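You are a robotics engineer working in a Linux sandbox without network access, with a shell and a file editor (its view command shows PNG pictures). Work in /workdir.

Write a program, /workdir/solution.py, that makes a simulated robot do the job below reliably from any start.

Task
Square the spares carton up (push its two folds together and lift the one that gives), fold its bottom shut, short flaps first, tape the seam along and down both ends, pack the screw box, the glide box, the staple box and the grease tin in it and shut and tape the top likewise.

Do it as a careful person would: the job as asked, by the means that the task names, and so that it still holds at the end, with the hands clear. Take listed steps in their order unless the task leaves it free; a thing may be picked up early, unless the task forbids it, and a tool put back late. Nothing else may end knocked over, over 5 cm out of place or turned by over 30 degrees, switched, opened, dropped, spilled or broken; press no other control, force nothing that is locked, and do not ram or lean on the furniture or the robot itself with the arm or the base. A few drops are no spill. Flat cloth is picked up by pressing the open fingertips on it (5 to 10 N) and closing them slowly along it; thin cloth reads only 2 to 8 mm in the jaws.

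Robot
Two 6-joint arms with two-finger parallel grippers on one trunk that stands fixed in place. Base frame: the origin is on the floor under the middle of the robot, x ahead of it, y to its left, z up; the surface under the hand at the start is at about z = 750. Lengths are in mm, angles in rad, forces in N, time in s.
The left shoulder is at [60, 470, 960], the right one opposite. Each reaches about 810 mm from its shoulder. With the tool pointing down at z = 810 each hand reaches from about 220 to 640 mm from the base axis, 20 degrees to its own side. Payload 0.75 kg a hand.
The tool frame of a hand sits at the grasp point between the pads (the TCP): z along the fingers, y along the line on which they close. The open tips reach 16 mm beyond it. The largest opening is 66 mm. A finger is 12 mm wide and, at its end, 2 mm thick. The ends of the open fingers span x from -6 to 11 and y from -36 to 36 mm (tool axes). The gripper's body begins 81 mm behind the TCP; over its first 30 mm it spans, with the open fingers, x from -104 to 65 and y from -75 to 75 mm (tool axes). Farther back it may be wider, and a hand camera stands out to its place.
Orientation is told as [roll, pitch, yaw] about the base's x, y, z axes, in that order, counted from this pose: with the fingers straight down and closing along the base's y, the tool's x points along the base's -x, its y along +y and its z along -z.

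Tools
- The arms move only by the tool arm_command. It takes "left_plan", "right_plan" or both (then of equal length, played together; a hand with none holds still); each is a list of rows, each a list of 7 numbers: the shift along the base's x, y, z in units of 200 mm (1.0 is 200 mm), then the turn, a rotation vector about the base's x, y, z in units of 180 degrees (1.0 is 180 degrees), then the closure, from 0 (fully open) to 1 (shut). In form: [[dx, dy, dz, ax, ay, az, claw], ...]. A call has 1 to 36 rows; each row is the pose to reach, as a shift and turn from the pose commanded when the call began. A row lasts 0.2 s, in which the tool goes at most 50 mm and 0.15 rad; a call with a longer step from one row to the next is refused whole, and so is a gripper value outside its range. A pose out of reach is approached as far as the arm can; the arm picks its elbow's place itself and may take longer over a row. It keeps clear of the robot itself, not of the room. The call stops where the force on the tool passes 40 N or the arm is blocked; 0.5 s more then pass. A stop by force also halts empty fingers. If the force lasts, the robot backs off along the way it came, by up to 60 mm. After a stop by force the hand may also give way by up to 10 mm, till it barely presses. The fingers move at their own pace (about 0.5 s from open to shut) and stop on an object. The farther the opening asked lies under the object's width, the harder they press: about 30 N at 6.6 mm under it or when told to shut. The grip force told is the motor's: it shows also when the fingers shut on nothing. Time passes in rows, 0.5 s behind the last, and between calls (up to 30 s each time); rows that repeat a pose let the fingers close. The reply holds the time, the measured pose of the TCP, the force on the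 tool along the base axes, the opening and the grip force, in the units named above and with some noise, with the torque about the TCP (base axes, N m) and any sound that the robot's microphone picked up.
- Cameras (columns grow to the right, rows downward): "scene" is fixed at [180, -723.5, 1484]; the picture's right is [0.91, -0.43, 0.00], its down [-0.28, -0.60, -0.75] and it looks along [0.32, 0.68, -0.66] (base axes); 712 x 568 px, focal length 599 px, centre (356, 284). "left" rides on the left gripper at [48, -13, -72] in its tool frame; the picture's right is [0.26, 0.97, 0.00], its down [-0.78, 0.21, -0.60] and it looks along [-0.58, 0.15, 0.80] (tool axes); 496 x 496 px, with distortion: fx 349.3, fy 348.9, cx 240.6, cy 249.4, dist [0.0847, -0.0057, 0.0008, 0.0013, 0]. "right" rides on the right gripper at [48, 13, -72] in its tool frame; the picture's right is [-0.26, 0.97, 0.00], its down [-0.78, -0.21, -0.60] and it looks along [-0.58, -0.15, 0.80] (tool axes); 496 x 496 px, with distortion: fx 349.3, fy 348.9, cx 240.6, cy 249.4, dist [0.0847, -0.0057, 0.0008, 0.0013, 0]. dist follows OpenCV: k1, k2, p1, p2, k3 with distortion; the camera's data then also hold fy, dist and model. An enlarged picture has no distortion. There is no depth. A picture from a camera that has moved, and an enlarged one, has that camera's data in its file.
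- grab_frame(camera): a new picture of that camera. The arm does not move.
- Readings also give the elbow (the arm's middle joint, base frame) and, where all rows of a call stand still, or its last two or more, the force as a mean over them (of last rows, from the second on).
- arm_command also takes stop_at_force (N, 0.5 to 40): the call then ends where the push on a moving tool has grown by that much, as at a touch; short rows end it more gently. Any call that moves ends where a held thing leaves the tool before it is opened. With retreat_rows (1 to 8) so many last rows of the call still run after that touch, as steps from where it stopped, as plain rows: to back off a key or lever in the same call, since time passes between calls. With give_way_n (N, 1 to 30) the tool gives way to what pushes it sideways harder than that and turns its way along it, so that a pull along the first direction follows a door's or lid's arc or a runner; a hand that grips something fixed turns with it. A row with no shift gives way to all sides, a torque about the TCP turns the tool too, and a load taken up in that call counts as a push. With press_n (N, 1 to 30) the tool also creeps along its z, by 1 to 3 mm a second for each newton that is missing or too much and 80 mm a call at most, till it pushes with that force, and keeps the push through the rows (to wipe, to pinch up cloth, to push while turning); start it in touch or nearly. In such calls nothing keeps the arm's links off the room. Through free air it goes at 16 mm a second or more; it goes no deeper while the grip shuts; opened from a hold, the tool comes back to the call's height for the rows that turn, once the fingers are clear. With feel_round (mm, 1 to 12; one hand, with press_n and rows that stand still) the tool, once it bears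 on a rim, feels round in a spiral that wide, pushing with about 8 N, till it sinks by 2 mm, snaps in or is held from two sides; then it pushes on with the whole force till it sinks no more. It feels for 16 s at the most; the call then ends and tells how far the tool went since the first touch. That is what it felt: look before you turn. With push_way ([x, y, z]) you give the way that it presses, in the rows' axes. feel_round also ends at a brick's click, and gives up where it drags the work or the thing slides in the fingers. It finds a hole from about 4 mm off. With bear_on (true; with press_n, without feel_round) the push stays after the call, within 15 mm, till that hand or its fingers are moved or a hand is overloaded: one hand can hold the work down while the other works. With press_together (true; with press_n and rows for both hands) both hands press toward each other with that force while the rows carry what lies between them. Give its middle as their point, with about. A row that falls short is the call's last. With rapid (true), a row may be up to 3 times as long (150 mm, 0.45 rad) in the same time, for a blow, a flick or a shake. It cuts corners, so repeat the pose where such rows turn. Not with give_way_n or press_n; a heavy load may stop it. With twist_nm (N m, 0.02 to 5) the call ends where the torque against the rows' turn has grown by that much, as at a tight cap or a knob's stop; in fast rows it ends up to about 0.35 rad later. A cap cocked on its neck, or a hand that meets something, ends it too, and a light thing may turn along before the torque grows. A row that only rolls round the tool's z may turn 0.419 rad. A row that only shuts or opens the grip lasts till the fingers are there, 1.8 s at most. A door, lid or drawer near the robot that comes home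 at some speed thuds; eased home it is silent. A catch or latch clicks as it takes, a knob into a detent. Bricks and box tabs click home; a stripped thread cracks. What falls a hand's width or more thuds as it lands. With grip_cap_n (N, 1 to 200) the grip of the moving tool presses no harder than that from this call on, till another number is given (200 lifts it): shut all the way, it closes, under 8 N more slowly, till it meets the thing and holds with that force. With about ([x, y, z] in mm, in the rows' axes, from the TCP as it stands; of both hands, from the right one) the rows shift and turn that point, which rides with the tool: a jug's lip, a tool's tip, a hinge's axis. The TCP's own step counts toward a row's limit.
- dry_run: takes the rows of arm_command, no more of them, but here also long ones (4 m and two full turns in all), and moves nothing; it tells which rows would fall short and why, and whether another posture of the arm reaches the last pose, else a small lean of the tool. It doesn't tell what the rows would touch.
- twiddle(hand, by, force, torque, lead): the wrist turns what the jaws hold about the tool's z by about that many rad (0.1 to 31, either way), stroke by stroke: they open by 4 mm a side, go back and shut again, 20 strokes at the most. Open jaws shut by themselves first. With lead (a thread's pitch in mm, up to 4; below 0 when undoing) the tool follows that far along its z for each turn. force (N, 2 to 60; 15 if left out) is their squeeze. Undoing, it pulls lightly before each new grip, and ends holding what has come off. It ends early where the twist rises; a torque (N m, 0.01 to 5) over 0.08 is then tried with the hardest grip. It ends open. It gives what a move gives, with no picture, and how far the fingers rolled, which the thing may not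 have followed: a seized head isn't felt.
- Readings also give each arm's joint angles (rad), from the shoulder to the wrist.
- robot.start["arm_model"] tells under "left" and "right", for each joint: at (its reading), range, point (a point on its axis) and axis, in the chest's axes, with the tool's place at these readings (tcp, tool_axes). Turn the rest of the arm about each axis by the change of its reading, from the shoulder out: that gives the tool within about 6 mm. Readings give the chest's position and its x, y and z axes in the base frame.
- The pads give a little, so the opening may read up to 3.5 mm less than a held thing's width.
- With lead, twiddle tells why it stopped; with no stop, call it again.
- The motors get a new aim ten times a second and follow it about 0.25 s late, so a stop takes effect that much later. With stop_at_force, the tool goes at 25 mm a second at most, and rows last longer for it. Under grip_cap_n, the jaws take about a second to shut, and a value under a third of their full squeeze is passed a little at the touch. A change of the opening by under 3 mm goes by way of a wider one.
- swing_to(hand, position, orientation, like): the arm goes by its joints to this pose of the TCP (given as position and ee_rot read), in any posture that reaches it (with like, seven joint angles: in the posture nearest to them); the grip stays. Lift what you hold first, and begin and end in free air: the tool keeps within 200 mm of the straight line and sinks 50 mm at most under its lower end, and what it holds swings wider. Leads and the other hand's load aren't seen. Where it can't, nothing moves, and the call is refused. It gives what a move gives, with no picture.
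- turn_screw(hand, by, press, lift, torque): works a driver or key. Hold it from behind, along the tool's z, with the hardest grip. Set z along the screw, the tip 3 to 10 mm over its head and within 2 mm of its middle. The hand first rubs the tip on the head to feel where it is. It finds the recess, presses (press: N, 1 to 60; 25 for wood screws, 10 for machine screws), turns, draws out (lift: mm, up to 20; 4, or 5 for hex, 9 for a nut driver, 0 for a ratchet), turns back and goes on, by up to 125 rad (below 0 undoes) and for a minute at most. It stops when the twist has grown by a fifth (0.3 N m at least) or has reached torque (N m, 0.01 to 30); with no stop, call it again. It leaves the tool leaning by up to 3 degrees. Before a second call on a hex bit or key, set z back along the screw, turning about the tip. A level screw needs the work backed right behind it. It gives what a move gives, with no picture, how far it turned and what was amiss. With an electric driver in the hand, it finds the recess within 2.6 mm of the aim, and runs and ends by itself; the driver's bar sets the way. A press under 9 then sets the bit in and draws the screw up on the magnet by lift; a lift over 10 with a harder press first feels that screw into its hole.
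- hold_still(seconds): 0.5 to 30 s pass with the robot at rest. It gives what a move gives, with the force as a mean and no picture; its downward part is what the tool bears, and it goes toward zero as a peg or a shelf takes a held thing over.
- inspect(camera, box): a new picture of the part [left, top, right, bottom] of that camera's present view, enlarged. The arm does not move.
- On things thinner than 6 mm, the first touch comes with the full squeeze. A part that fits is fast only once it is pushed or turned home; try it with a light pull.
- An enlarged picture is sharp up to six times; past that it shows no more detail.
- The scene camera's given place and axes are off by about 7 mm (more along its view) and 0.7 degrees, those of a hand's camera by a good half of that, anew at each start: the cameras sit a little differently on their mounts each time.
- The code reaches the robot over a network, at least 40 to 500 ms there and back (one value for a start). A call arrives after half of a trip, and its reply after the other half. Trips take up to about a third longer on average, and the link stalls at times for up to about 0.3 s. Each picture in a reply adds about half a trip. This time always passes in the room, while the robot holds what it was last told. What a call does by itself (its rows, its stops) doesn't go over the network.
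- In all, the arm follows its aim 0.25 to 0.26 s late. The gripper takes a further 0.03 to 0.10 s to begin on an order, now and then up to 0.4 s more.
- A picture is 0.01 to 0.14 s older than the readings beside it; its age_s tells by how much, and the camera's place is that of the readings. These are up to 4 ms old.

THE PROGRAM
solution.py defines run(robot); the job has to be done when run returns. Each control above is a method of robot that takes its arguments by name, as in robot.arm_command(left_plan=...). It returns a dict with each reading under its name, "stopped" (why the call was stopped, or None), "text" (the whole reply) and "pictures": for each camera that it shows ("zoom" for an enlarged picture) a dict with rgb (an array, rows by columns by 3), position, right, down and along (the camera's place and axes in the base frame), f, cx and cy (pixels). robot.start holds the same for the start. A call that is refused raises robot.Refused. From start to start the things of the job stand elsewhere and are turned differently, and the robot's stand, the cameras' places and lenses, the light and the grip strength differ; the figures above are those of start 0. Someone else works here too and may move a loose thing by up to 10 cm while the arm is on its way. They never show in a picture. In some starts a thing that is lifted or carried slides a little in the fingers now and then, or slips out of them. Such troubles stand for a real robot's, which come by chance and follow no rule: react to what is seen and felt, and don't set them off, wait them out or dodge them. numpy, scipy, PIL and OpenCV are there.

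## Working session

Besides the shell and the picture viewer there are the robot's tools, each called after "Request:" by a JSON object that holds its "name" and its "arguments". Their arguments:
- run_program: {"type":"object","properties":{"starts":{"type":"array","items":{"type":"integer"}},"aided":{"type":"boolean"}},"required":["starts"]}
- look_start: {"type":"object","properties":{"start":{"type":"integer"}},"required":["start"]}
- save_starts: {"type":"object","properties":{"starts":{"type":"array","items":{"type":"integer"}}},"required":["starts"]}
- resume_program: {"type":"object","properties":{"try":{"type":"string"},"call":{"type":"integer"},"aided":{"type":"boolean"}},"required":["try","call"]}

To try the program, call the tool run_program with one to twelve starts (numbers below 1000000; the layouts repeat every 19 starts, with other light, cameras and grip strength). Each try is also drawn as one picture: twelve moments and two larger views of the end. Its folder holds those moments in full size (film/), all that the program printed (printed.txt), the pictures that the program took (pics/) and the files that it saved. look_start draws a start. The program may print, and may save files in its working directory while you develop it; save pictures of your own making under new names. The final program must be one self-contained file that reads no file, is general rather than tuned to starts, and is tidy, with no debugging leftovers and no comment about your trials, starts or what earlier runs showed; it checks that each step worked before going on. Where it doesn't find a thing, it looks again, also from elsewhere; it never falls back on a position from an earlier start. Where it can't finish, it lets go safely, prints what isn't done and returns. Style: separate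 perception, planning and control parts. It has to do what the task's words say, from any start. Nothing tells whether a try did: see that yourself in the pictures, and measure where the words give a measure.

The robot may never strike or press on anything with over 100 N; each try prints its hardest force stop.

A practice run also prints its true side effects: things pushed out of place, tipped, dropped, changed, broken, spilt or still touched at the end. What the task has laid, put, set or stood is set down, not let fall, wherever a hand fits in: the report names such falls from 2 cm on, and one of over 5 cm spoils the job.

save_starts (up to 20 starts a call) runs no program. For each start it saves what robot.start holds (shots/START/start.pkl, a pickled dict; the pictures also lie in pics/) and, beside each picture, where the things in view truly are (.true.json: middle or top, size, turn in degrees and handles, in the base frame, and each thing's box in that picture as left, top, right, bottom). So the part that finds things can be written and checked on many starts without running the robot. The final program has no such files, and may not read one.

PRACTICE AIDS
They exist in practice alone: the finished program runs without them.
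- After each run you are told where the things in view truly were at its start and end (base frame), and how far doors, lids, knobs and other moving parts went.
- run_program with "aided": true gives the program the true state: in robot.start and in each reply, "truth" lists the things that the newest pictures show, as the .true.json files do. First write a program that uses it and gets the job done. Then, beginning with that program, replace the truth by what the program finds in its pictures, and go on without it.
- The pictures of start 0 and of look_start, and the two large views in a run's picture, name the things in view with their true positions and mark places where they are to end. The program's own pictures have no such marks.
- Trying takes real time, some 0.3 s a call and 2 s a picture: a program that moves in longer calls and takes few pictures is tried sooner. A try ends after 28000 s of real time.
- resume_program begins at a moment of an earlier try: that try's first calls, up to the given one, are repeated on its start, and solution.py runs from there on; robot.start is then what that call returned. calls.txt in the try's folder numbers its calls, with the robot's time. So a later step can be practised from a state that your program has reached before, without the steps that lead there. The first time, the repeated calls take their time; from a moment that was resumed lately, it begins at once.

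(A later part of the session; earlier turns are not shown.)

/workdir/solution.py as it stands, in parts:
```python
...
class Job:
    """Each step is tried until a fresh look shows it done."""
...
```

View /workdir/view/final102.png

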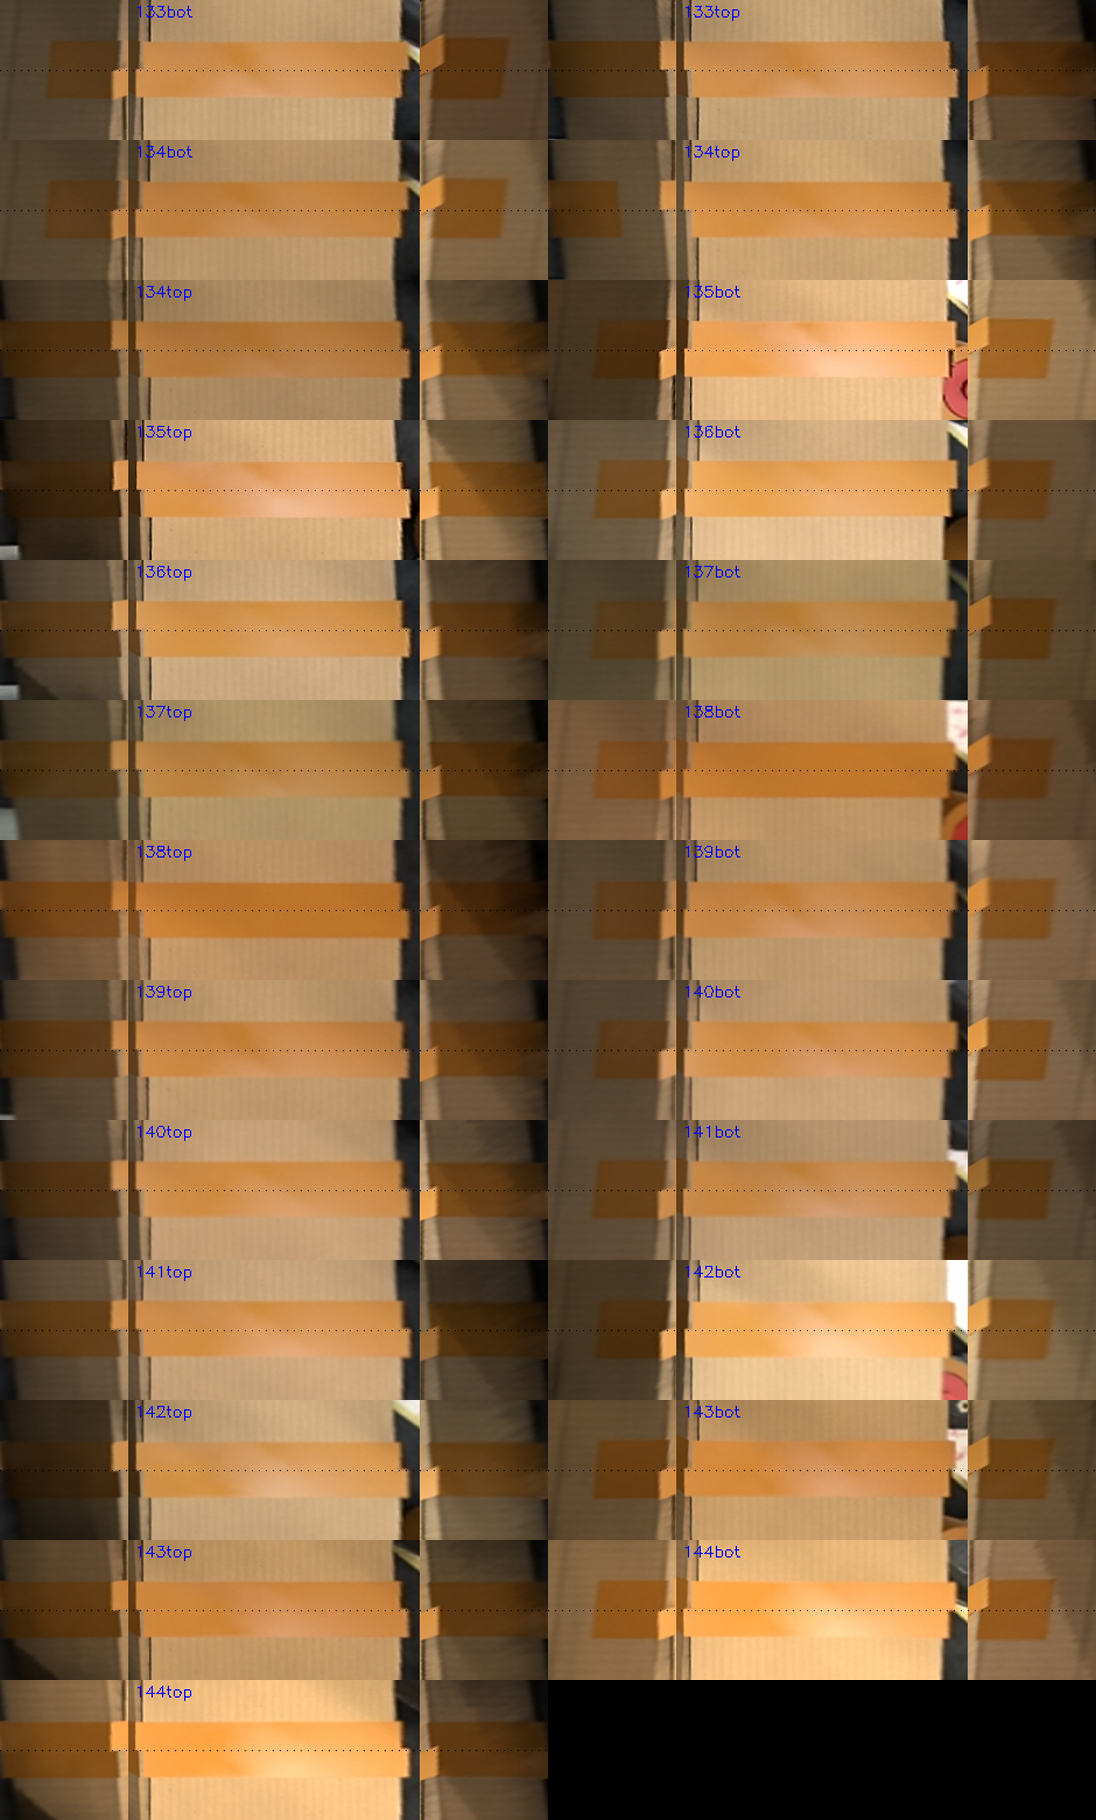

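View /workdir/view/inside102.png

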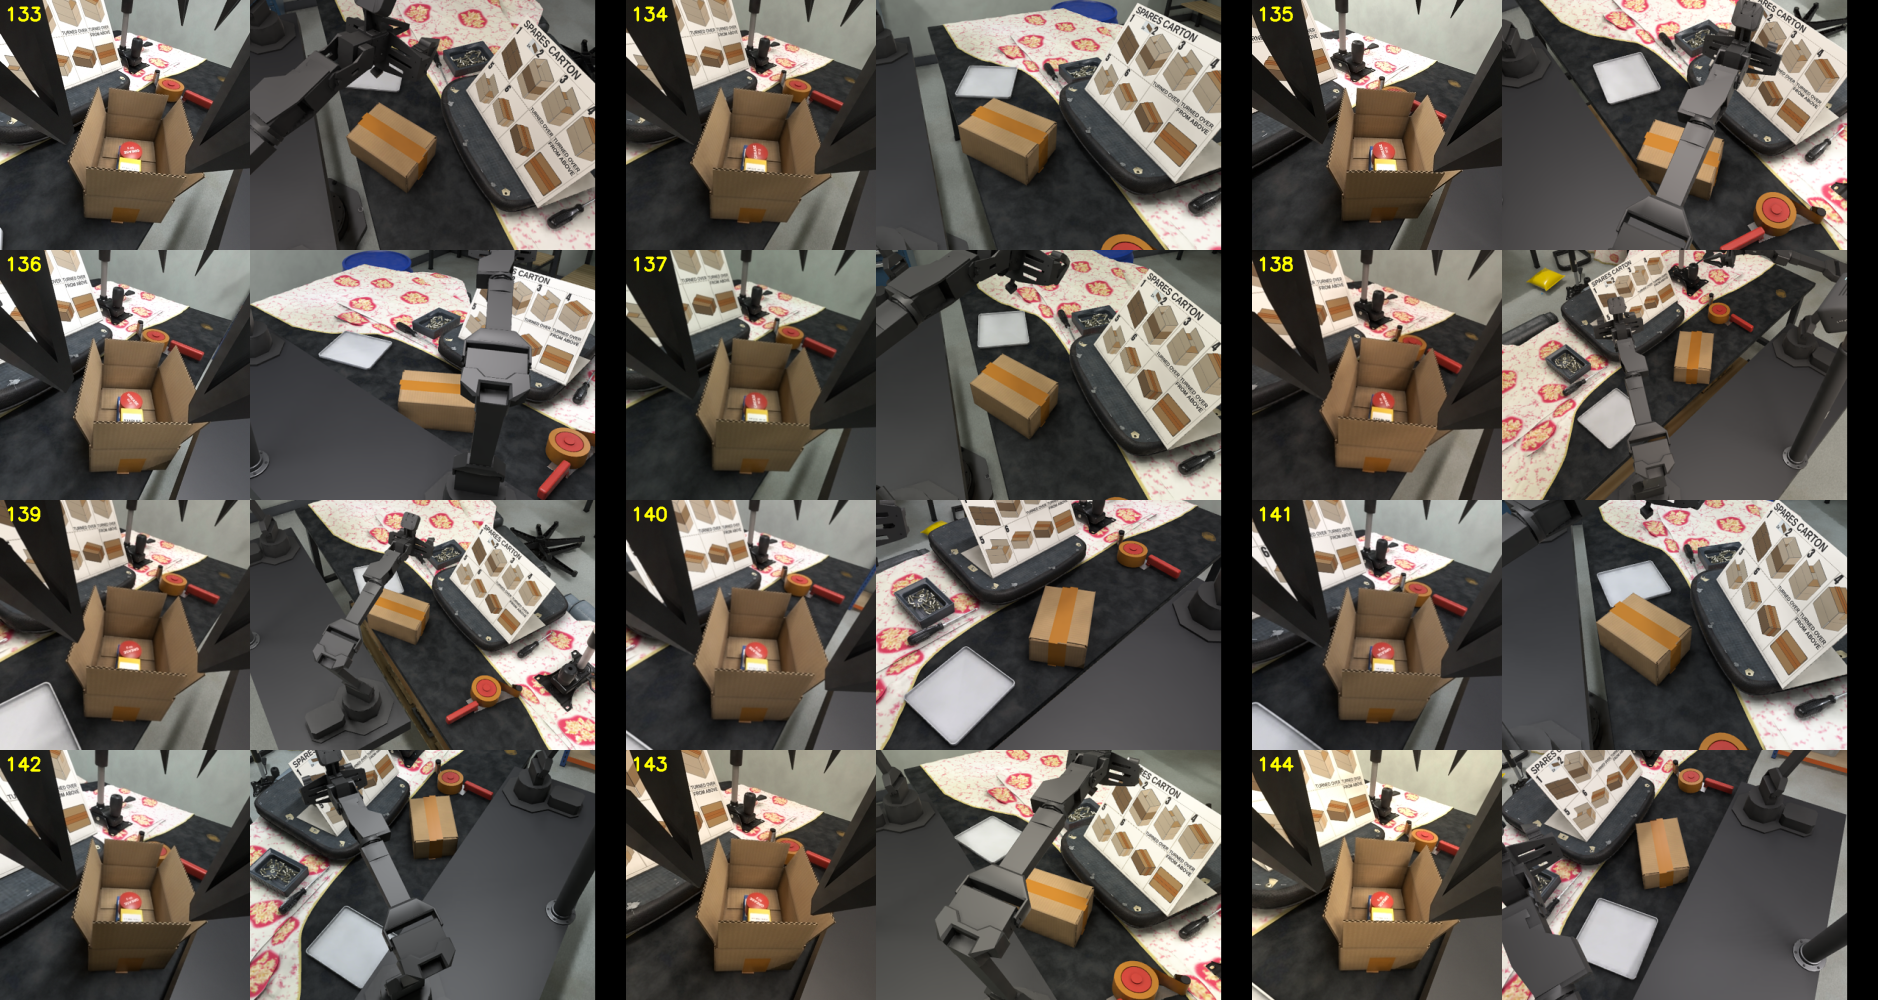

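```bash
cd /workdir; sed -n 40,110p runs/102_start142/calls.txt | cut -c1-150; grep -n "def meet_folds" -A75 src/i_moves.py
```

```text
40 88.6 s arm_command
41 89.8 s arm_command
42 90.8 s arm_command
43 91.7 s arm_command
44 92.5 s arm_command
45 93.5 s arm_command
46 94.6 s arm_command
47 96.7 s arm_command
48 98.3 s arm_command
49 99.9 s arm_command
50 102.9 s arm_command
51 104.8 s arm_command
52 106.6 s arm_command
53 108.2 s arm_command
54 112.8 s arm_command
55 117.3 s arm_command
56 122.7 s arm_command
57 122.8 s grab_frame
58 122.9 s grab_frame
59 131.0 s arm_command
60 132.0 s arm_command
61 133.5 s arm_command
62 134.5 s arm_command
63 135.5 s arm_command
64 136.4 s arm_command
65 137.7 s arm_command
66 138.8 s arm_command
67 139.6 s arm_command
68 140.5 s arm_command
69 141.2 s arm_command
70 142.0 s arm_command
71 143.2 s arm_command
72 144.9 s arm_command
73 146.5 s arm_command
74 148.2 s arm_command
75 151.2 s arm_command
76 153.2 s arm_command
77 154.9 s arm_command
78 156.5 s arm_command
79 161.1 s arm_command
80 165.7 s arm_command
81 171.1 s arm_command
82 171.2 s grab_frame
83 171.2 s grab_frame
84 178.8 s arm_command
85 179.9 s arm_command
86 181.5 s arm_command
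87 182.5 s arm_command
88 183.4 s arm_command
89 184.4 s arm_command
90 185.6 s arm_command
91 186.8 s arm_command
92 187.6 s arm_command
93 188.3 s arm_command
94 189.1 s arm_command
95 190.3 s arm_command
96 192.0 s arm_command
97 193.6 s arm_command
98 195.2 s arm_command
99 198.2 s arm_command
100 201.8 s arm_command
101 203.2 s arm_command
102 205.6 s arm_command
103 210.4 s arm_command
104 213.8 s arm_command
105 221.0 s arm_command
106 221.1 s grab_frame
107 221.2 s grab_frame
108 226.9 s arm_command
109 228.6 s swing_to
110 230.2 s swing_to
5:def meet_folds(arms, height, folds, higher):
6-    """Feels for the table beside the folds, and sets the fingertips at their hinges. Gives the commands in the carton's frame."""
7-    arms.travel(height, folds.left(folds.LEFT - 14, 60), folds.right(folds.RIGHT + 14, 60), claw={'left': 1, 'right': 0})
8-    arms.move(folds.left(folds.LEFT - 14, 20), folds.right(folds.RIGHT + 14, 20), step=20)
9-    arms.touch_down(18, left=folds.left(folds.LEFT - 14, 7.5), right=folds.right(folds.RIGHT + 14, 6.7))
10-    folds.floor = {'left': (arms.pose('left') @ folds.left_tip)[2] - TABLE - 1.5, 'right': (arms.pose('right') @ folds.RIGHT_TIP)[2] - TABLE - 0.7}
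11-    arms.move(folds.left(folds.LEFT - 14, 12), folds.right(folds.RIGHT + 14, 20), step=10)
12-    if max(folds.floor.values()) > 4.5:
13-        raise Trouble('a finger has come down on something other than the table')
14-    arms.track(folds.left(folds.LEFT - 7, 2.8), folds.right(folds.RIGHT + 7, 9 + higher), again=4, tol=0.9, gain=0.7, step=5)
15-    arms.move(arms.command('left') + 7 * folds.along, arms.command('right') - 7 * folds.along, step=3)
16-    return [folds.flat.inv() @ arms.command(side) for side in SIDES]
17-
18-
19-def lift_fold(arms, folds, left, right):
20-    """Pushes the folds together, slides the carton clear of what stands behind it, and lifts the right fold."""
21-    push = 15.0
22-    arms.together([folds.pinching(left, right, force) for force in np.linspace(0, 9, 5)], step=8, hold=1)
23-    arms.together([folds.pinching(left, right, 9, 0, folds.flat.toward(folds.goal, share) + rise * Z)
24-                   for share, rise in ((0.1, 2), (0.4, 3), (0.7, 3), (1, 2), (1, 0))], step=7)
25-    folds.flat = folds.goal
26-    arms.together([folds.pinching(left, right, force) for force in (11, 13, push)], step=8, hold=2)
27-    flat = folds.span(arms.pose('left'), arms.pose('right'))
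28-    if flat[0] > folds.RIGHT - folds.LEFT - 12:
29-        arms.together([folds.pinching(left, right, push, rise) for rise in (3, 6, 9, 12, 16, 22, 30, 38, 46, 54, 62)], step=9, hold=1)
30-        change = folds.span(arms.pose('left'), arms.pose('right')) - flat
31-        if change[2] > 52 and -8 < change[0] + WIDTH - math.sqrt(max(WIDTH ** 2 - (change[2] + 5) ** 2, 0)) < 4.5:
32-            return
33-        arms.together([folds.pinching(left, right, push, rise) for rise in (30, 8)], step=9)
34-    arms.together([folds.pinching(left, right, force) for force in (push / 2, 0)]
35-                  + [(folds.flat @ (left + vec(-15, 0, 5)), folds.flat @ (right + vec(15, 0, 5)))], step=9)
36-    raise Trouble('the fold has not given')
37-
38-
39-def meet_corners(arms, height, folds, angle):
40-    """Puts the fingers back on a carton that has stayed half open."""
41-    left, right = folds.left(folds.LEFT, 4), folds.corner(angle, 0, rise=-4)
42-    arms.travel(height, left - 14 * folds.along + 25 * Z, right + 20 * folds.along + 25 * Z, claw={'left': 1, 'right': 0})
43-    arms.track(left - 8 * folds.along, right + 10 * folds.along, again=2, step=10)
44-
45-
46-def overbend(arms, folds, first):
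47-    """Takes the end walls from this angle far past square, since they spring back."""
48-    pushes = [(angle, np.interp(angle, (28, 70), (13, 4.5))) for angle in np.r_[np.arange(first, 77, 4), 78]]
49-    arms.together([(pushing('left', folds.left(folds.LEFT, 3, max(0, angle - 40) / 4), push * folds.along, folds.left_tip),
50-                    folds.corner(angle, push)) for angle, push in pushes], step=10)
51-    arms.go('right', [folds.corner(78, 5, press) for press in (6, 11, 15)], step=4, hold=1)
52-    arms.go('left', [folds.left(folds.LEFT - 20, 40, 10), folds.left(folds.LEFT - 150, 230, 10)])
53-    arms.go('right', [folds.corner(angle, np.interp(angle, (90, 115), (5, 2)), np.interp(angle, (100, 125), (15, 6)))
54-                      for angle in range(81, 136, 3)], step=10, hold=2)
55-    arms.go('right', [folds.corner(angle, 0, 0, 141 - angle) for angle in range(135, 85, -9)], step=14)
56-
57-
58-def carry(arms, height, way):
59-    """Clasps the carton by its end walls and sets it down elsewhere, or rolled over by a quarter."""
60-    start, end, force = way.start, way.end, 12.0
61-    arms.travel(height, *(pose + 40 * Z for pose in way.hands(start, 40)), flipped=True, claw=dict.fromkeys(SIDES, 0))
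62-    arms.together([way.hands(start, 18)])
63-    arms.track(*way.hands(start, 8), again=1, step=10)
64-    arms.together([way.pressing(start, f) for f in np.linspace(0, force, 6)], step=8, hold=1)
65-    if not way.holds(start, arms.pose('left'), arms.pose('right')):
66-        arms.together([way.hands(start, 0), way.hands(start, 40)], step=14)
67-        raise Trouble('the carton is not between the hands')
68-    arms.together([way.pressing(pose, force) for pose in way.over()], step=24, twist=0.09)
69-    arms.together([way.pressing(pose, force) for pose in way.down()], step=12, hold=1)
70-    arms.together([way.pressing(end, f) for f in np.linspace(force, 0, 4)] + [way.hands(end, 25)], step=10)
71-    arms.together([[pose + 50 * Z for pose in way.hands(end, 45)]])
72-
73-
74-def slide(arms, height, box, goal):
75-    """Slides the standing carton by its end walls, once folded flaps keep it square."""
76-    def hands(pose, gap=0, force=0, rise=0):
77-        return [on_end_wall(pose, side, gap, force) + rise * Z for side in SIDES]
78-
79-    arms.travel(height, *hands(box, 35, rise=40), claw=dict.fromkeys(SIDES, 0))
80-    arms.track(*zip(hands(box, 25), hands(box, 8)), again=1, step=14)
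```

```bash
cd /workdir && grep -n "class Folds" -A70 src/f_plan.py; grep -l "fold has not given" runs/*/printed.txt runs/*/log.txt 2>/dev/null; for r in 089 093 100 102; do for d in runs/${r}_*; do grep -H Trouble $d/printed.txt | cut -c6-170; done; done
```

```text
5:class Folds:
6-    """The two fingertips at the folds of the flat carton, whose frame lies under the middle of its front wall.
7-
8-    The shut left hand leans away from its fold. The open right hand pushes with its far finger, and has the
9-    near one over the carton. Goal is where the carton is slid to before it is opened."""
10-
11-    LEFT, RIGHT = -110.0, 260.0
12-    RIGHT_TIP = vec(3, -33, 16)
13-
14-    def __init__(self, carton, free_x, things):
15-        self.flat = level(*carton.opened(90).pose.p[:2], TABLE, carton.pose.yaw)
16-        self.goal = level(free_x, self.flat.p[1], TABLE, -90)
17-        self.floor = {'left': 0.0, 'right': 0.0}
18-
19-        def cost(choice):
20-            self.lean, self.swing, self.line = choice
21-            poses = [frame @ self.flat.inv() @ self.left(self.LEFT - 8, 2) for frame in (self.flat, self.goal)]
22-            return (sum(200 * max(0, 0.1 - leeway('left', pose)) + max(0, 12 - clearance(pose, things)) for pose in poses)
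23-                    + 0.2 * self.lean + 0.1 * self.swing - 0.03 * self.line)
24-
25-        choices = [(lean, swing, line) for lean in (20, 24, 28, 32) for swing in (0, 12, 25) for line in (0, -15, -30)]
26-        self.lean, self.swing, self.line = min(choices, key=cost)
27-
28-    @property
29-    def along(self):
30-        return self.flat.R[:, 0]
31-
32-    @property
33-    def across(self):
34-        return self.flat.R[:, 1]
35-
36-    @property
37-    def left_tip(self):
38-        return vec(9 if self.swing else 3, -2, 16)
39-
40-    def left(self, a, z, more_lean=0):
41-        R = turn(Z, self.swing) @ turn(self.across, -self.lean - more_lean) @ aim(-Z, -self.along)
42-        return tool_with(self.left_tip, self.flat @ (a, self.line, z + self.floor['left']), R)
43-
44-    def right(self, a, z, lean=22):
45-        R = turn(self.across, lean) @ aim(-Z, -self.along)
46-        return tool_with(self.RIGHT_TIP, self.flat @ (a, self.line, z + self.floor['right']), R)
47-
48-    def corner(self, angle, push, press=0.0, rise=0.0):
49-        """The right fingertip in the upper right corner when the end walls stand at this angle, pushing left and down."""
50-        share = np.clip((angle - 40) / 38, 0, 1)
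51-        pose = self.right(LENGTH / 2 + WIDTH * cos(angle), CARD + WIDTH * sin(angle) - 1.5 * share + rise, 22 - 16 * share)
52-        return pushing('right', pose, -push * self.along - press * Z, self.RIGHT_TIP)
53-
54-    def pinching(self, left, right, force, rise=0.0, frame=None):
55-        """The commands by which hands that touch the folds in these poses of the carton's frame push, and lift the right fold."""
56-        frame, shorter = frame or self.flat, WIDTH - math.sqrt(WIDTH ** 2 - rise ** 2)
57-        return (pushing('left', frame @ left, frame.R @ vec(force, 0, -force / 10), self.left_tip),
58-                pushing('right', frame @ (right + vec(-shorter, 0, rise)), -force * frame.R[:, 0], self.RIGHT_TIP))
59-
60-    def span(self, left, right):
61-        """The line from the left fingertip to the right one, in the carton's axes."""
62-        return (right @ self.RIGHT_TIP - left @ self.left_tip) @ self.flat.R
63-
64-
65-class Clasp:
66-    """An open hand with its fingertips on its end wall of the carton, the wrist flipped.
67-
68-    The hand stands out from the wall toward the slant: 0 is up, and below 0 toward the robot."""
69-
70-    EDGE, LEAN = vec(-3, 0, 16), 32
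71-
72-    def __init__(self, side, slant, spot):
73-        self.side, self.outward, self.spot = side, vec(0, sin(slant), cos(slant)), vec(0, *spot)
74-
75-    def hand(self, carton, gap=0):
runs/076_start13/printed.txt
runs/076_start15/printed.txt
runs/088_start81/printed.txt
runs/090_start96/printed.txt
runs/102_start142/printed.txt
runs/076_start13/log.txt
runs/076_start15/log.txt
runs/088_start81/log.txt
runs/090_start96/log.txt
089_start82/printed.txt:Trouble on try 1 to pack the glide box: stopped in row 4 (left hand): the held thing left the tool; the commanded pose is now the measured on
089_start83/printed.txt:Trouble on try 1 to tape the top: stopped in row 10 (right hand): the held thing left the tool; the commanded pose is now the measured one
089_start93/printed.txt:Trouble on try 1 to tape the top: stopped in row 2 (right hand): the held thing left the tool; the commanded pose is now the measured one
093_start105/printed.txt:Trouble on try 1 to tape the bottom: the right hand does not hold it
093_start105/printed.txt:Trouble in letting go: stopped in row 3 (right hand): the force on the tool passed its limit at 40 N (the readings are from after the stop);
093_start105/printed.txt:Trouble in letting go: stopped in row 10 (right hand): the force on the tool passed its limit at 40 N (the readings are from after the stop)
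093_start105/printed.txt:Trouble in letting go: stopped in row 10 (right hand): the force on the tool passed its limit at 40 N (the readings are from after the stop)
093_start105/printed.txt:Trouble in letting go: it found no way there; nothing moved
093_start105/printed.txt:Trouble on try 2 to tape the bottom: it found no way there; nothing moved
093_start105/printed.txt:Trouble in letting go: stopped in row 9 (right hand): the force on the tool passed its limit at 40 N (the readings are from after the stop);
093_start105/printed.txt:Trouble in letting go: stopped in row 10 (right hand): the force on the tool passed its limit at 40 N (the readings are from after the stop)
093_start105/printed.txt:Trouble in letting go: stopped in row 9 (right hand): the force on the tool passed its limit at 40 N (the readings are from after the stop);
093_start105/printed.txt:Trouble in letting go: stopped in row 9 (right hand): the force on the tool passed its limit at 40 N (the readings are from after the stop);
093_start105/printed.txt:Trouble on try 3 to tape the bottom: the tape gun was not found
093_start105/printed.txt:Trouble in letting go: stopped in row 1 (right hand): the force on the tool passed its limit at 51 N (the readings are from after the stop);
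093_start105/printed.txt:Trouble on try 4 to tape the bottom: the tape gun was not found
093_start105/printed.txt:Trouble on try 5 to tape the bottom: the tape gun was not found
093_start105/printed.txt:Trouble on try 6 to tape the bottom: the tape gun was not found
093_start107/printed.txt:Trouble on try 1 to tape the bottom: stopped in row 1 (right hand): the held thing left the tool; the commanded pose is now the measured one
093_start110/printed.txt:Trouble on try 1 to pack the glide box: stopped in row 3 (left hand): the held thing left the tool; the commanded pose is now the measured o
093_start114/printed.txt:Trouble on try 1 to tape the bottom: stopped in row 10 (right hand): the held thing left the tool; the commanded pose is now the measured on
100_start122/printed.txt:Trouble on try 1 to pack the grease tin: stopped in row 3 (left hand): the force on the tool passed its limit at 40 N (the readings are from
102_start134/printed.txt:Trouble on try 1 to pack the glide box: stopped in row 7 (left hand): the held thing left the tool; the commanded pose is now the measured o
102_start138/printed.txt:Trouble on try 1 to pack the screw box: stopped in row 4 (left hand): the held thing left the tool; the commanded pose is now the measured o
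102_start138/printed.txt:Trouble on try 2 to pack the screw box: stopped in row 4 (left hand): the held thing left the tool; the commanded pose is now the measured o
102_start138/printed.txt:Trouble on try 1 to pack the staple box: stopped in row 4 (left hand): the held thing left the tool; the commanded pose is now the measured 
102_start138/printed.txt:Trouble on try 1 to pack the grease tin: stopped in row 4 (left hand): the held thing left the tool; the commanded pose is now the measured 
102_start142/printed.txt:Trouble on try 1 to square the carton up: the fold has not given
102_start142/printed.txt:Trouble on try 2 to square the carton up: the fold has not given
```

```bash
cd /workdir && cat b.sh; cat dev/spy.py; cat dev/dbg.py; cat /tmp/w.py 2>/dev/null; cat an/calls.py; grep -n "def take_item" -A45 src/i_moves.py; grep -h "fold has not" runs/088_start81/printed.txt runs/090_start96/printed.txt
```

```text
#!/bin/bash
cd /workdir; cat src/*.py dev/dbg.py "$@" > solution.py; python3 -m py_compile solution.py
import traceback, time as _time
def _st(s):
    return '%s [%s] m=%.2f d=%.1f' % (s.name, r0(s.state), s.match, s.doubt) + (' %s%s' % ('L' if s.lying else 'S', 'c' if s.lower_shut else 'o') if isinstance(s, Carton) else '')
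def _true(s):
    T = {t['name'].replace('spares carton ', ''): t for t in Ear.last.get('truth', [])} if hasattr(Ear, 'last') else {}
    T = {**TRUTH, **T}
    try:
        if isinstance(s, Carton):
            l, r = (vec(*T[n]['centre']) for n in ('left wall', 'right wall'))
            return ' | true %s yaw %.0f' % (r0((l + r) / 2), bearing(r - l)) + ' ' + ' '.join('%s%.0f' % (''.join(w[0] for w in n.split()), t['now']) for n, t in T.items() if 'now' in t and abs(t['now']) > 2.5 and ('flap' in n or n == 'left wall'))
        if isinstance(s, Item):
            t = T[s.name]; return ' | true %s yaw %.0f' % (r0(t['centre']), t['yaw'] + 90 * (t['size'][1] > t['size'][0]))
        if isinstance(s, Gun):
            g = T['red tape gun']; return ' | true %s yaw %.1f' % (r0((level(*g['centre'], g['yaw']) @ Pose((141.5, -50.5, 0)) @ Gun.ROLL)), g['yaw'])
    except KeyError: pass
    return ''
def _wrap(owner, name, after=None, before=None):
    get, put = ((lambda: owner[name]), (lambda f: owner.__setitem__(name, f))) if isinstance(owner, dict) else ((lambda: getattr(owner, name)), (lambda f: setattr(owner, name, f)))
    f = get()
    def g(*a, **k):
        if before: before(*a, **k)
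        out = f(*a, **k)
        if after: after(out, *a, **k)
        return out
    put(g)
G = globals()
def _now(): return 't=%.0f c=%d' % (Ear.A.last['t'], Ear.calls)
SNAP = True
def _snap(tag):
    if SNAP: last = Ear.last; scene(tag); Ear.last = last
_wrap(G, 'recognise', lambda out, g, p: log('    see', _st(out) + _true(out) if out else 'NOTHING ' + _st(g[0]), _now()))
_wrap(G, 'discover', lambda out, g, p: log('    disc', _st(out) + _true(out) if out else 'NOTHING ' + g.name))
_wrap(Eyes, 'confirm', lambda out, *a: log('    conf', _st(out) + _true(out), _now()))
def _hl(out, fits, pics, *a):
    if fits and isinstance(fits[0], HeldGun):
        log('    hold', 'NONE' if not out else '%s m=%.2f d=%.1f' % (r1(out.state), out.match, out.doubt), 'first m=%.2f n=%d' % (fits[0].match, len(fits)), 'o=%.1f' % Ear.A.opening('right'), _now())
        if out and 'red tape gun' in TRUTH:
            _snap('hold'); T = true_gun(out.frame); H = T.inv() @ out.hand; log('      true', r1(H.p - GUN_HOLD.p), r1(np.degrees(rotvec(H.R @ GUN_HOLD.R.T))))
_wrap(G, 'best_of', _hl)
_wrap(Eyes, 'survey', lambda out, e, *a: log('    survey doubt %.1f' % e.arms.calibration.doubt, _now()))
_wrap(G, 'tape_cover', lambda out, *a: log('    cover', np.round(out, 2).tolist()))
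for _n in ('lift_fold', 'overbend', 'carry', 'slide', 'splay_long_flaps', 'fold_short_flaps', 'fold_long_flaps', 'take_gun', 'lay_strip', 'put_gun', 'set_down'):
    _wrap(G, _n, lambda out, *a, _n=_n, **k: (log('   ', _n, 'done', '' if out is None else r1(out), r1(list(a[1].floor.values())) if _n == 'lift_fold' else '', _now()), _snap(_n)))
def _attempt(self, name, work, is_done, _f=Job.attempt):
    def work2(count):
        log('==', name, count, _now())
        try: work(count)
        except self.troubles as e:
            log('   TROUBLE', repr(e)[:150], _now(), '@', ' < '.join('%s:%d' % (f.name, f.lineno) for f in traceback.extract_tb(e.__traceback__)[::-1] if f.name not in ('g', 'work2', '_take_reply', 'call'))[:150]); note(self.arms, '    '); _snap('trouble'); raise
    return _f(self, name, work2, is_done)
Job.attempt = _attempt
def run(robot):
    job = Job(Ear(robot)); Ear.A = job.arms; Ear.job = job
    try:
        if 'main' not in G and 'STEPS' in G: steps = job.steps()[:STEPS]; job.steps = lambda: list(steps)
        main(job) if 'main' in G else job.run()
    except Exception:
        log(traceback.format_exc()[-1500:])
    log('END', _now())
_wrap(G, 'short_flap_angle', lambda out, c, side, p: log('    short', side, out))
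WATCH = {}
import sys as _sys
def _watch(out, arms, *a, **k):
    f = _sys._getframe(); names = []
    while f: names.append(f.f_code.co_name); f = f.f_back
    hit = next((n for n in names if n in WATCH and n != 'parts'), None)
    if hit and 'travel' not in names:
        K = Ear.job.carton.pose; s = '      %s' % _now()
        for h in SIDES:
            s += ' | %s e=%s F=%s o=%.0f' % (r0(K.inv() @ (arms.pose(h) @ vec(3, 0, 16))), r0((arms.pose(h).p - arms.command(h).p) @ K.R), r0(force(arms, h) @ K.R), arms.opening(h))
        if WATCH[hit]:
            _snap('w_' + hit); s += ' || ' + ' '.join('%s%.0f(%s)' % (''.join(w[0] for w in n.split()), t.get('now', 0), r0(K.inv() @ vec(*t['centre']))) for n, t in TRUTH.items() if n in WATCH.get('parts', ()))
        log(s)
_wrap(Arms, 'move', _watch)
def _pack(o):
    if isinstance(o, (Shape, Pose, Bench, SimpleNamespace, Calibration)): return ('@', type(o).__name__, _pack(vars(o)))
    if isinstance(o, dict): return {k: _pack(v) for k, v in o.items()}
    if isinstance(o, (list, tuple)): return type(o)(_pack(v) for v in o)
    return o
def _unpack(o):
    if isinstance(o, tuple) and len(o) == 3 and isinstance(o[0], str) and o[0] == '@':
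        x = G[o[1]].__new__(G[o[1]]); vars(x).update(_unpack(o[2])); return x
    if isinstance(o, dict): return {k: _unpack(v) for k, v in o.items()}
    if isinstance(o, (list, tuple)): return type(o)(_unpack(v) for v in o)
    return o
def _save(job, name, *a):
    st = {'step': name, 'job': _pack({k: v for k, v in vars(job).items() if k not in ('arms', 'eyes', 'troubles', 'steps')}),
          'arms': _pack({k: v for k, v in vars(job.arms).items() if k != 'robot' and k != 'last'}), 'last': {k: v for k, v in job.arms.last.items() if k not in ('pictures', 'truth')}, 'truth': dict(TRUTH)}
    pickle.dump(st, open('state_%d.pkl' % Ear.calls, 'wb'))
_wrap(Job, 'attempt', before=_save)
def resume(job, blob, call):
    import base64, zlib
    st = pickle.loads(zlib.decompress(base64.b85decode(blob))); Ear.calls = call
    vars(job).update(_unpack(st['job'])); vars(job.arms).update(_unpack(st['arms'])); job.arms.last = st['last']; TRUTH.update(st['truth'])
    steps = job.steps(); steps = steps[[s[0] for s in steps].index(st['step']):]
    steps = steps[:G.get('STEPS', 99)]; job.steps = lambda: list(steps)
    job.arms.astray = set(getattr(job.arms, 'astray', ()))
    job.run()
Job.TRIES = 3
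def true_gun(G0):
    from scipy.optimize import least_squares
    g = TRUTH['red tape gun']
    def make(x): return Pose(G0.p + x[:3], spin(x[3:] / 100) @ G0.R)
    def res(x):
        T = make(x); yaw = math.radians(g['yaw'])
        return np.r_[T @ vec(-141.5, 50.5, 0) - g['centre'], T @ vec(-234.5, 33, 0) - g['handles'][0], math.degrees(math.acos(T.R[2, 2])) - g['tilt'],
                     57 * (T.R[1, 0] * math.cos(yaw) - T.R[0, 0] * math.sin(yaw)), x[3:] * .03]
    return make(least_squares(res, np.zeros(6)).x)
def _tlog(out, S, point, hand):
    if not G.get('TLOG'): return
    if TLOG > 1: Ear.E.grab_frame(camera='left'); Ear.E.grab_frame(camera='right')
    _snap('tape'); l, r = (vec(*TRUTH[n]['centre']) for n in ('left wall', 'right wall')); K = level(*(l + r) / 2, bearing(r - l))
    B = hand @ S.hold.inv(); T = K.inv() @ true_gun(B); top = vec(0, 0, 51.5); z = T.R[:, 2]; want = S.bearing(*point) @ S.hold.inv()
    pickle.dump((Ear.calls, point, _pack(S.box), _pack(S.hold), _pack(K), _pack(T), _pack(hand)), open('tlog.pkl', 'ab'))
    log('     want', r0(S.box.inv() @ want.p - top), 'read', r0(S.box.inv() @ B.p - top), 'TRUE', r0(T.p - top), 'lean %.0f y%.0f t%.0f' % (math.degrees(math.atan2(-T.R[0, 0], -T.R[2, 0])), math.degrees(math.asin(z[0])), math.degrees(math.asin(z[2]))),
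        'slip', r0(np.degrees(rotvec(B.R.T @ K.R @ T.R))), 'box', r0(S.box.inv() @ K.p), '%.1f' % (K.yaw - S.box.yaw), 'L', r0(force(Ear.A, 'left') @ K.R))
_wrap(Strip, 'steer', _tlog)
import pickle
LOG = open('log.txt', 'w')
def log(*a):
    print(*a, file=LOG, flush=True)
def r1(v):
    return np.round(np.asarray(v, float), 1).tolist()
def r0(v):
    return ','.join('%d' % round(x) for x in v)
def force(A, s): return np.array(A.last.get(s + '_mean force', A.last[s + '_ft_force']))
def note(A, tag, sides=SIDES):
    s = '%s t=%.0f' % (tag, A.last['t'])
    for h in sides:
        m, c = A.pose(h), A.command(h)
        s += ' | %s p=%s e=%s a=%.1f F=%s o=%.1f' % (h[0], r0(m.p), r0(m.p - c.p), np.degrees(m.gap(c)[1]), r0(force(A, h)), A.opening(h))
    log(s)
TRUTH = {}
class Ear:
    A = None; calls = 0
    def __init__(self, robot):
        self.r = robot; self.start = dict(robot.start); self.Refused = robot.Refused; Ear.E = self
        Ear.take(robot.start)
        if 'START' in globals(): self.start = pickle.loads(__import__('zlib').decompress(__import__('base64').b85decode(START)))
        pickle.dump(self.start, open('start.pkl', 'wb'))
    @staticmethod
    def take(r): TRUTH.update({t['name'].replace('spares carton ', ''): t for t in r.get('truth', [])})
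    def __getattr__(self, name):
        f = getattr(self.r, name)
        def call(**k):
            out = Ear.last = f(**k); Ear.take(out); Ear.calls += 1
            rec = {a: b for a, b in out.items() if a != 'text'}
            if 'pictures' in rec: rec['pictures'] = {n: {**p, 'rgb': cv2.imencode('.png', p['rgb'])[1]} for n, p in rec['pictures'].items()}
            with open('rec.pkl', 'ab') as fh:
                pickle.dump((name, k, rec, {s: (c.p, c.R) for s, c in Ear.A.sent.items()}, Ear.A.calibration.errors), fh)
            for l in out['text'].split('\n'):
                if l.startswith('heard'): log('      ~', '%.1f' % out['t'], l)
            if out.get('stopped'): log('      ! stopped', '%.1f' % out['t'], str(out['stopped'])[:120])
            for key in out:
                if 'out of reach' in key: log('      ! ', key, str(out[key])[:100])
            return out
        return call
def scene(tag=''):
    scene.n = getattr(scene, 'n', 0) + 1
    cv2.imwrite('v%02d_%s.jpg' % (scene.n, tag), Ear.E.grab_frame(camera='scene')['pictures']['scene']['rgb'][:, :, ::-1], [1, 92])
TLOG=0; STEPS=6; Job.TRIES=1
def _w2(out, arms, *a, **k):
    f = _sys._getframe(); names = []
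    while f: names.append(f.f_code.co_name); f = f.f_back
    if 'take_gun' in names or 'let_go' in names:
        note(arms,'      g',['right']); last=Ear.last; r=Ear.E.grab_frame(camera='right'); scene('g'); Ear.last=last
        g=TRUTH.get('red tape gun',{}); log('         ',{k:g.get(k) for k in ('centre','yaw','tilt','handles')},arms.last['right_finger_force'])
_wrap(Arms,'move',_w2)
from lib import *
run,a,b=sys.argv[1],int(sys.argv[2]),int(sys.argv[3])
R=records(run); C=Calibration(pickle.load(open(glob.glob(f'/workdir/runs/{run}*/start.pkl')[0],'rb')))
F=Pose() if len(sys.argv)<5 else level(*map(float,sys.argv[4].split(',')))
tip=vec(3,0,16)
r0=lambda v:','.join('%d'%round(x) for x in v)
for i,(name,k,r,sent,err) in enumerate(R,1):
    if a<=i<=b and 'left_joint angles' in r:
        C.assume(err); s='%d %s t=%.0f n=%d'%(i,name[:5],r['t'],len(k.get('left_plan',k.get('right_plan',[]))))
        for h in SIDES:
            P=C.hand(h,joint_angles(r,h)); f=np.array(r.get(h+'_mean force',r[h+'_ft_force']))
            nxt=R[i][3][h] if i<len(R) else sent[h]
            lag=(read_pose(r,h)@tip-Pose(*nxt)@tip)@F.R
            s+=' | %s e=%s F=%s o=%.1f g=%.0f'%(r0(F.inv()@(P@tip)),r0(lag),r0(f@F.R),r[h+'_opening'],r[h+'_finger_force'])
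        print(s, r['stopped'] or '')
202:def take_item(arms, side, item, hold):
203-    """From above it."""
204-    hand = item.pose @ hold
205-    arms.track(**{side: hand + 24 * Z}, again=1, tol=1.5, step=20)
206-    arms.track(**{side: hand}, step=12)
207-    arms.grip(side, 1, hold=2)
208-    check_grip(arms, side, item.size[1])
209-    arms.go(side, hand + 70 * Z, step=20)
210-    check_grip(arms, side, item.size[1])
211-    arms.load[side] = hold.inv() @ block(item.size)
212-
213-
214-def set_down(arms, side, hand, *approach):
215-    """Lets go once the load is borne. Tells how far above its place that was."""
216-    arms.track(**{side: [*approach, hand + 14 * Z]}, step=20, free=Z)
217-    try:
218-        arms.touch_down(12, **{side: hand + arms.lead[side][:3] + 9 * Z})
219-    except Trouble:
220-        if arms.pose(side).p[2] > hand.p[2] + 8:
221-            raise
222-    return arms.pose(side).p[2] - hand.p[2]
223-
224-
225-def release(arms, side, *away):
226-    arms.grip(side, 0, hold=1)
227-    arms.go(side, away, step=25)
228-
229-
Trouble on try 1 to square the carton up: the fold has not given
Trouble on try 1 to square the carton up: the fold has not given
```

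```bash
cd /workdir && cat > /tmp/w.py <<'E'
SNAP=False; Job.TRIES=6
E
./b.sh dev/spy.py /tmp/w.py
```

```text
(no output)
```

Request:
{"name": "run_program", "arguments": {"starts": [142,138,134], "aided": true}}

```text
start 142: the program ran to its end; ended at 1088 s after 572 calls; force stops 0; side effects: none; picture: runs/103_start142/film.png
truly, at the start (base frame, mm): spares carton middle [329.0, 0.0, 752.0], turned -90.0 degrees; screw box middle [355.0, 338.0, 771.0], turned 88.0 degrees; spares carton inside top [287.0, 0.0, 828.0], turned -90.0 degrees; glide box middle [254.0, 434.0, 781.0], turned 88.0 degrees; staple box middle [356.0, 430.0, 768.0], turned 88.0 degrees; grease tin middle [251.0, 342.0, 774.0], turned 88.0 degrees; spares carton left wall middle [330.0, 35.0, 758.0], turned to 2.0 degrees (shut 90.0, open 0.0); spares carton left top flap middle [412.0, 35.0, 758.0], turned to 0.0 degrees (shut 90.0, open 0.0); spares carton front top flap middle [416.0, 0.0, 752.0], turned to 0.0 degrees (shut 90.0, open 0.0); spares carton left bottom flap middle [247.0, 35.0, 758.0], turned to 0.0 degrees (shut 90.0, open 0.0); spares carton front bottom flap middle [243.0, 0.0, 752.0], turned to 0.0 degrees (shut 90.0, open 0.0); spares carton back wall middle [329.0, -150.0, 761.0], turned to 178.0 degrees (shut 90.0, open 0.0); spares carton back top flap middle [416.0, -150.0, 761.0], turned to 0.0 degrees (shut 90.0, open 0.0); spares carton back bottom flap middle [243.0, -150.0, 761.0], turned to 0.0 degrees (shut 90.0, open 0.0); picking tray middle [304.0, 386.0, 757.0], turned 88.0 degrees; carton leaflet middle [670.0, -110.0, 963.0], turned -90.0 degrees
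truly, at the end (base frame, mm): spares carton middle [381.0, -102.0, 800.0], turned -54.0 degrees; spares carton front top flap middle [350.0, -125.0, 848.0], turned to 90.3 degrees (shut 90.0, open 0.0); carton leaflet middle [670.0, -110.0, 963.0], turned -90.0 degrees
truly, parts that move: spares carton left wall turns from 90 (shut) to 0 (open) degrees: 2 at the start, 2 to 135 on the way, 87.5 at the end; spares carton left top flap turns from 90 (shut) to 0 (open) degrees: 0 at the start, 0 to 92.1 on the way, 90 at the end; spares carton front top flap turns from 90 (shut) to 0 (open) degrees: 0 at the start, -35.8 to 90.3 on the way, 90.3 at the end; spares carton left bottom flap turns from 90 (shut) to 0 (open) degrees: 0 at the start, 0 to 155.1 on the way, 89.7 at the end; spares carton front bottom flap turns from 90 (shut) to 0 (open) degrees: 0 at the start, 0 to 90.3 on the way, 90 at the end; spares carton back wall turns from 90 (shut) to 0 (open) degrees: 178 at the start, 45 to 178 on the way, 92.5 at the end; spares carton back top flap turns from 90 (shut) to 0 (open) degrees: 0 at the start, -40.7 to 90.3 on the way, 90.1 at the end; spares carton back bottom flap turns from 90 (shut) to 0 (open) degrees: 0 at the start, 0 to 90.4 on the way, 90 at the end
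The carton is packed, shut and taped.

start 138: the program ran to its end; ended at 1151 s after 580 calls; force stops 0; side effects: none; picture: runs/103_start138/film.png
truly, at the start (base frame, mm): spares carton middle [445.0, -66.0, 752.0], turned -93.0 degrees; screw box middle [484.0, 350.0, 771.0], turned -180.0 degrees; spares carton inside top [403.0, -64.0, 828.0], turned -93.0 degrees; glide box middle [393.0, 246.0, 781.0], turned -180.0 degrees; staple box middle [392.0, 348.0, 768.0], turned -180.0 degrees; grease tin middle [485.0, 246.0, 774.0], turned -180.0 degrees; picking tray middle [439.0, 298.0, 757.0], turned -180.0 degrees; spares carton left bottom flap middle [364.0, -26.0, 758.0], turned to 0.0 degrees (shut 90.0, open 0.0); spares carton front bottom flap middle [359.0, -61.0, 752.0], turned to 0.0 degrees (shut 90.0, open 0.0); spares carton back bottom flap middle [351.0, -211.0, 761.0], turned to 0.0 degrees (shut 90.0, open 0.0); cross-head screwdriver middle [666.0, 250.0, 764.0], turned -95.0 degrees; spares carton left wall middle [447.0, -31.0, 758.0], turned to 2.0 degrees (shut 90.0, open 0.0); spares carton back wall middle [437.0, -215.0, 761.0], turned to 178.0 degrees (shut 90.0, open 0.0); screw middle [741.0, 264.0, 766.0], turned 93.0 degrees; spares carton left top flap middle [529.0, -35.0, 758.0], turned to 0.0 degrees (shut 90.0, open 0.0); screw middle [740.0, 219.0, 769.0], turned -159.0 degrees
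truly, at the end (base frame, mm): spares carton middle [445.0, -105.0, 800.0], turned -55.0 degrees; spares carton back top flap middle [354.0, -177.0, 848.0], turned to 90.1 degrees (shut 90.0, open 0.0); spares carton front top flap middle [414.0, -127.0, 848.0], turned to 90.3 degrees (shut 90.0, open 0.0)
truly, parts that move: spares carton left bottom flap turns from 90 (shut) to 0 (open) degrees: 0 at the start, 0 to 156.2 on the way, 89.7 at the end; spares carton front bottom flap turns from 90 (shut) to 0 (open) degrees: 0 at the start, 0 to 90.3 on the way, 90 at the end; spares carton back bottom flap turns from 90 (shut) to 0 (open) degrees: 0 at the start, 0 to 90.3 on the way, 90 at the end; spares carton left wall turns from 90 (shut) to 0 (open) degrees: 2 at the start, 2 to 135 on the way, 87.5 at the end; spares carton back wall turns from 90 (shut) to 0 (open) degrees: 178 at the start, 45 to 178 on the way, 92.5 at the end; spares carton left top flap turns from 90 (shut) to 0 (open) degrees: 0 at the start, 0 to 92.1 on the way, 90 at the end; spares carton back top flap turns from 90 (shut) to 0 (open) degrees: 0 at the start, -41.1 to 90.3 on the way, 90.1 at the end; spares carton front top flap turns from 90 (shut) to 0 (open) degrees: 0 at the start, -38.5 to 90.3 on the way, 90.3 at the end
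The carton is packed, shut and taped.

start 134: the program ran to its end; ended at 1240 s after 574 calls; force stops 0; side effects: none; picture: runs/103_start134/film.png
truly, at the start (base frame, mm): spares carton middle [430.0, -150.0, 752.0], turned -90.0 degrees; screw box middle [361.0, 214.0, 771.0], turned -26.0 degrees; spares carton inside top [387.0, -150.0, 828.0], turned -90.0 degrees; glide box middle [489.0, 268.0, 781.0], turned -26.0 degrees; staple box middle [445.0, 176.0, 768.0], turned -26.0 degrees; grease tin middle [406.0, 308.0, 774.0], turned -26.0 degrees; spares carton left bottom flap middle [347.0, -115.0, 758.0], turned to 0.0 degrees (shut 90.0, open 0.0); spares carton front bottom flap middle [343.0, -150.0, 752.0], turned to 0.0 degrees (shut 90.0, open 0.0); spares carton left wall middle [430.0, -115.0, 758.0], turned to 2.0 degrees (shut 90.0, open 0.0); picking tray middle [425.0, 241.0, 757.0], turned -26.0 degrees; spares carton back bottom flap middle [343.0, -300.0, 761.0], turned to 0.0 degrees (shut 90.0, open 0.0); spares carton left top flap middle [512.0, -115.0, 758.0], turned to 0.0 degrees (shut 90.0, open 0.0); spares carton back wall middle [430.0, -300.0, 761.0], turned to 178.0 degrees (shut 90.0, open 0.0); spares carton right bottom flap middle [347.0, -335.0, 754.0], turned to -0.0 degrees (shut 90.0, open 0.0); spares carton front top flap middle [516.0, -150.0, 752.0], turned to 0.0 degrees (shut 90.0, open 0.0); spares carton right wall middle [430.0, -335.0, 754.0], turned to 2.0 degrees (shut 90.0, open 0.0)
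truly, at the end (base frame, mm): spares carton middle [447.0, -100.0, 800.0], turned -55.0 degrees; spares carton right top flap middle [427.0, -208.0, 844.0], turned to 90.2 degrees (shut 90.0, open 0.0); spares carton back top flap middle [356.0, -172.0, 848.0], turned to 90.1 degrees (shut 90.0, open 0.0); spares carton front top flap middle [415.0, -122.0, 848.0], turned to 90.3 degrees (shut 90.0, open 0.0)
truly, parts that move: spares carton left bottom flap turns from 90 (shut) to 0 (open) degrees: 0 at the start, 0 to 159.9 on the way, 89.7 at the end; spares carton front bottom flap turns from 90 (shut) to 0 (open) degrees: 0 at the start, 0 to 90.3 on the way, 90 at the end; spares carton left wall turns from 90 (shut) to 0 (open) degrees: 2 at the start, 2 to 135 on the way, 87.4 at the end; spares carton back bottom flap turns from 90 (shut) to 0 (open) degrees: 0 at the start, 0 to 90.3 on the way, 90 at the end; spares carton left top flap turns from 90 (shut) to 0 (open) degrees: 0 at the start, 0 to 92.1 on the way, 90 at the end; spares carton back wall turns from 90 (shut) to 0 (open) degrees: 178 at the start, 45 to 178 on the way, 92.6 at the end; spares carton right bottom flap turns from 90 (shut) to 0 (open) degrees: -0 at the start, -0 to 162 on the way, 89.7 at the end; spares carton front top flap turns from 90 (shut) to 0 (open) degrees: 0 at the start, -41.2 to 90.3 on the way, 90.3 at the end
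The carton is packed, shut and taped.
```

```bash
cd /workdir && cat > dev/probe.py <<'E'
import pickle
def run(robot):
    out=[robot.start]+[robot.grab_frame(camera=c) for c in ('left','right','scene')]
    pickle.dump(out,open('probe.pkl','wb'))
E
cp dev/probe.py solution.py; head -30 runs/103_start142/log.txt
```

```text
== find the things 0 t=0 c=0
    survey doubt 2.3 t=39 c=26
    disc carton [332,-74,750,-90,2,0,0,0,0] m=0.97 d=0.2 Lo
    disc glide box [255,436,753,-2] m=0.61 d=0.6 | true 254,434,781 yaw 178
    disc screw box [357,341,754,-2] m=0.78 d=0.6 | true 355,338,771 yaw 178
    disc staple box [357,433,754,-2] m=0.61 d=1.1 | true 356,430,768 yaw 178
    disc grease tin [252,344,753,-1] m=0.73 d=0.8 | true 251,342,774 yaw 88
    disc tape gun [399,-421,750,0,-1] m=0.86 d=0.6 | true 395,-420,779 yaw 0.0
    see carton [332,-73,750,-90,2,0,0,0,0] m=0.94 d=0.3 Lo | true 330,-75,756 yaw -90  t=74 c=33
== square the carton up 0 t=74 c=33
    lift_fold done  [0.1, 0.8] t=101 c=50
    overbend done   t=117 c=55
    see carton [324,-3,749,-90,78,0,-2,0,-1] m=0.93 d=0.4 Lo | true 321,-4,827 yaw -90 lw78 t=124 c=58
== stand it bottom up 0 t=124 c=58
    carry done   t=156 c=70
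    see carton [326,-138,748,-90,92,-1,-1,0,0] m=0.93 d=0.4 So | true 323,-139,874 yaw -90 lw92 t=171 c=76
== place it for folding 0 t=171 c=76
    carry done   t=200 c=88
    see carton [320,-150,748,-49,88,0,-2,-2,0] m=0.85 d=0.4 So | true 316,-152,874 yaw -49 lw88 t=215 c=94
== fold the bottom shut 0 t=215 c=94
      ! stopped 230.2 stopped in row 1 (left hand): the held thing left the tool; the commanded pose is now the measured one
    fold_short_flaps done   t=235 c=105
    see carton [317,-156,748,-47,87,90,90,0,0] m=0.84 d=0.4 So | true 314,-157,874 yaw -47 lw87 lbf101 rbf101 t=242 c=112
    short left 100
    short right 102
    fold_long_flaps done   t=265 c=131
    see carton [320,-156,748,-49,87,88,88,46,46] m=0.89 d=0.4 So | true 318,-156,874 yaw -49 lw87 lbf89 fbf47 bbf48 rbf91 t=268 c=134
== tape the bottom 0 t=268 c=134
    see tape gun [399,-420,750,0,0] m=0.85 d=0.9 | true 395,-420,779 yaw 0.0 t=274 c=136
    conf tape gun [397,-421,748,0,0] m=0.65 d=0.5 | true 395,-420,779 yaw 0.0 t=283 c=139
```

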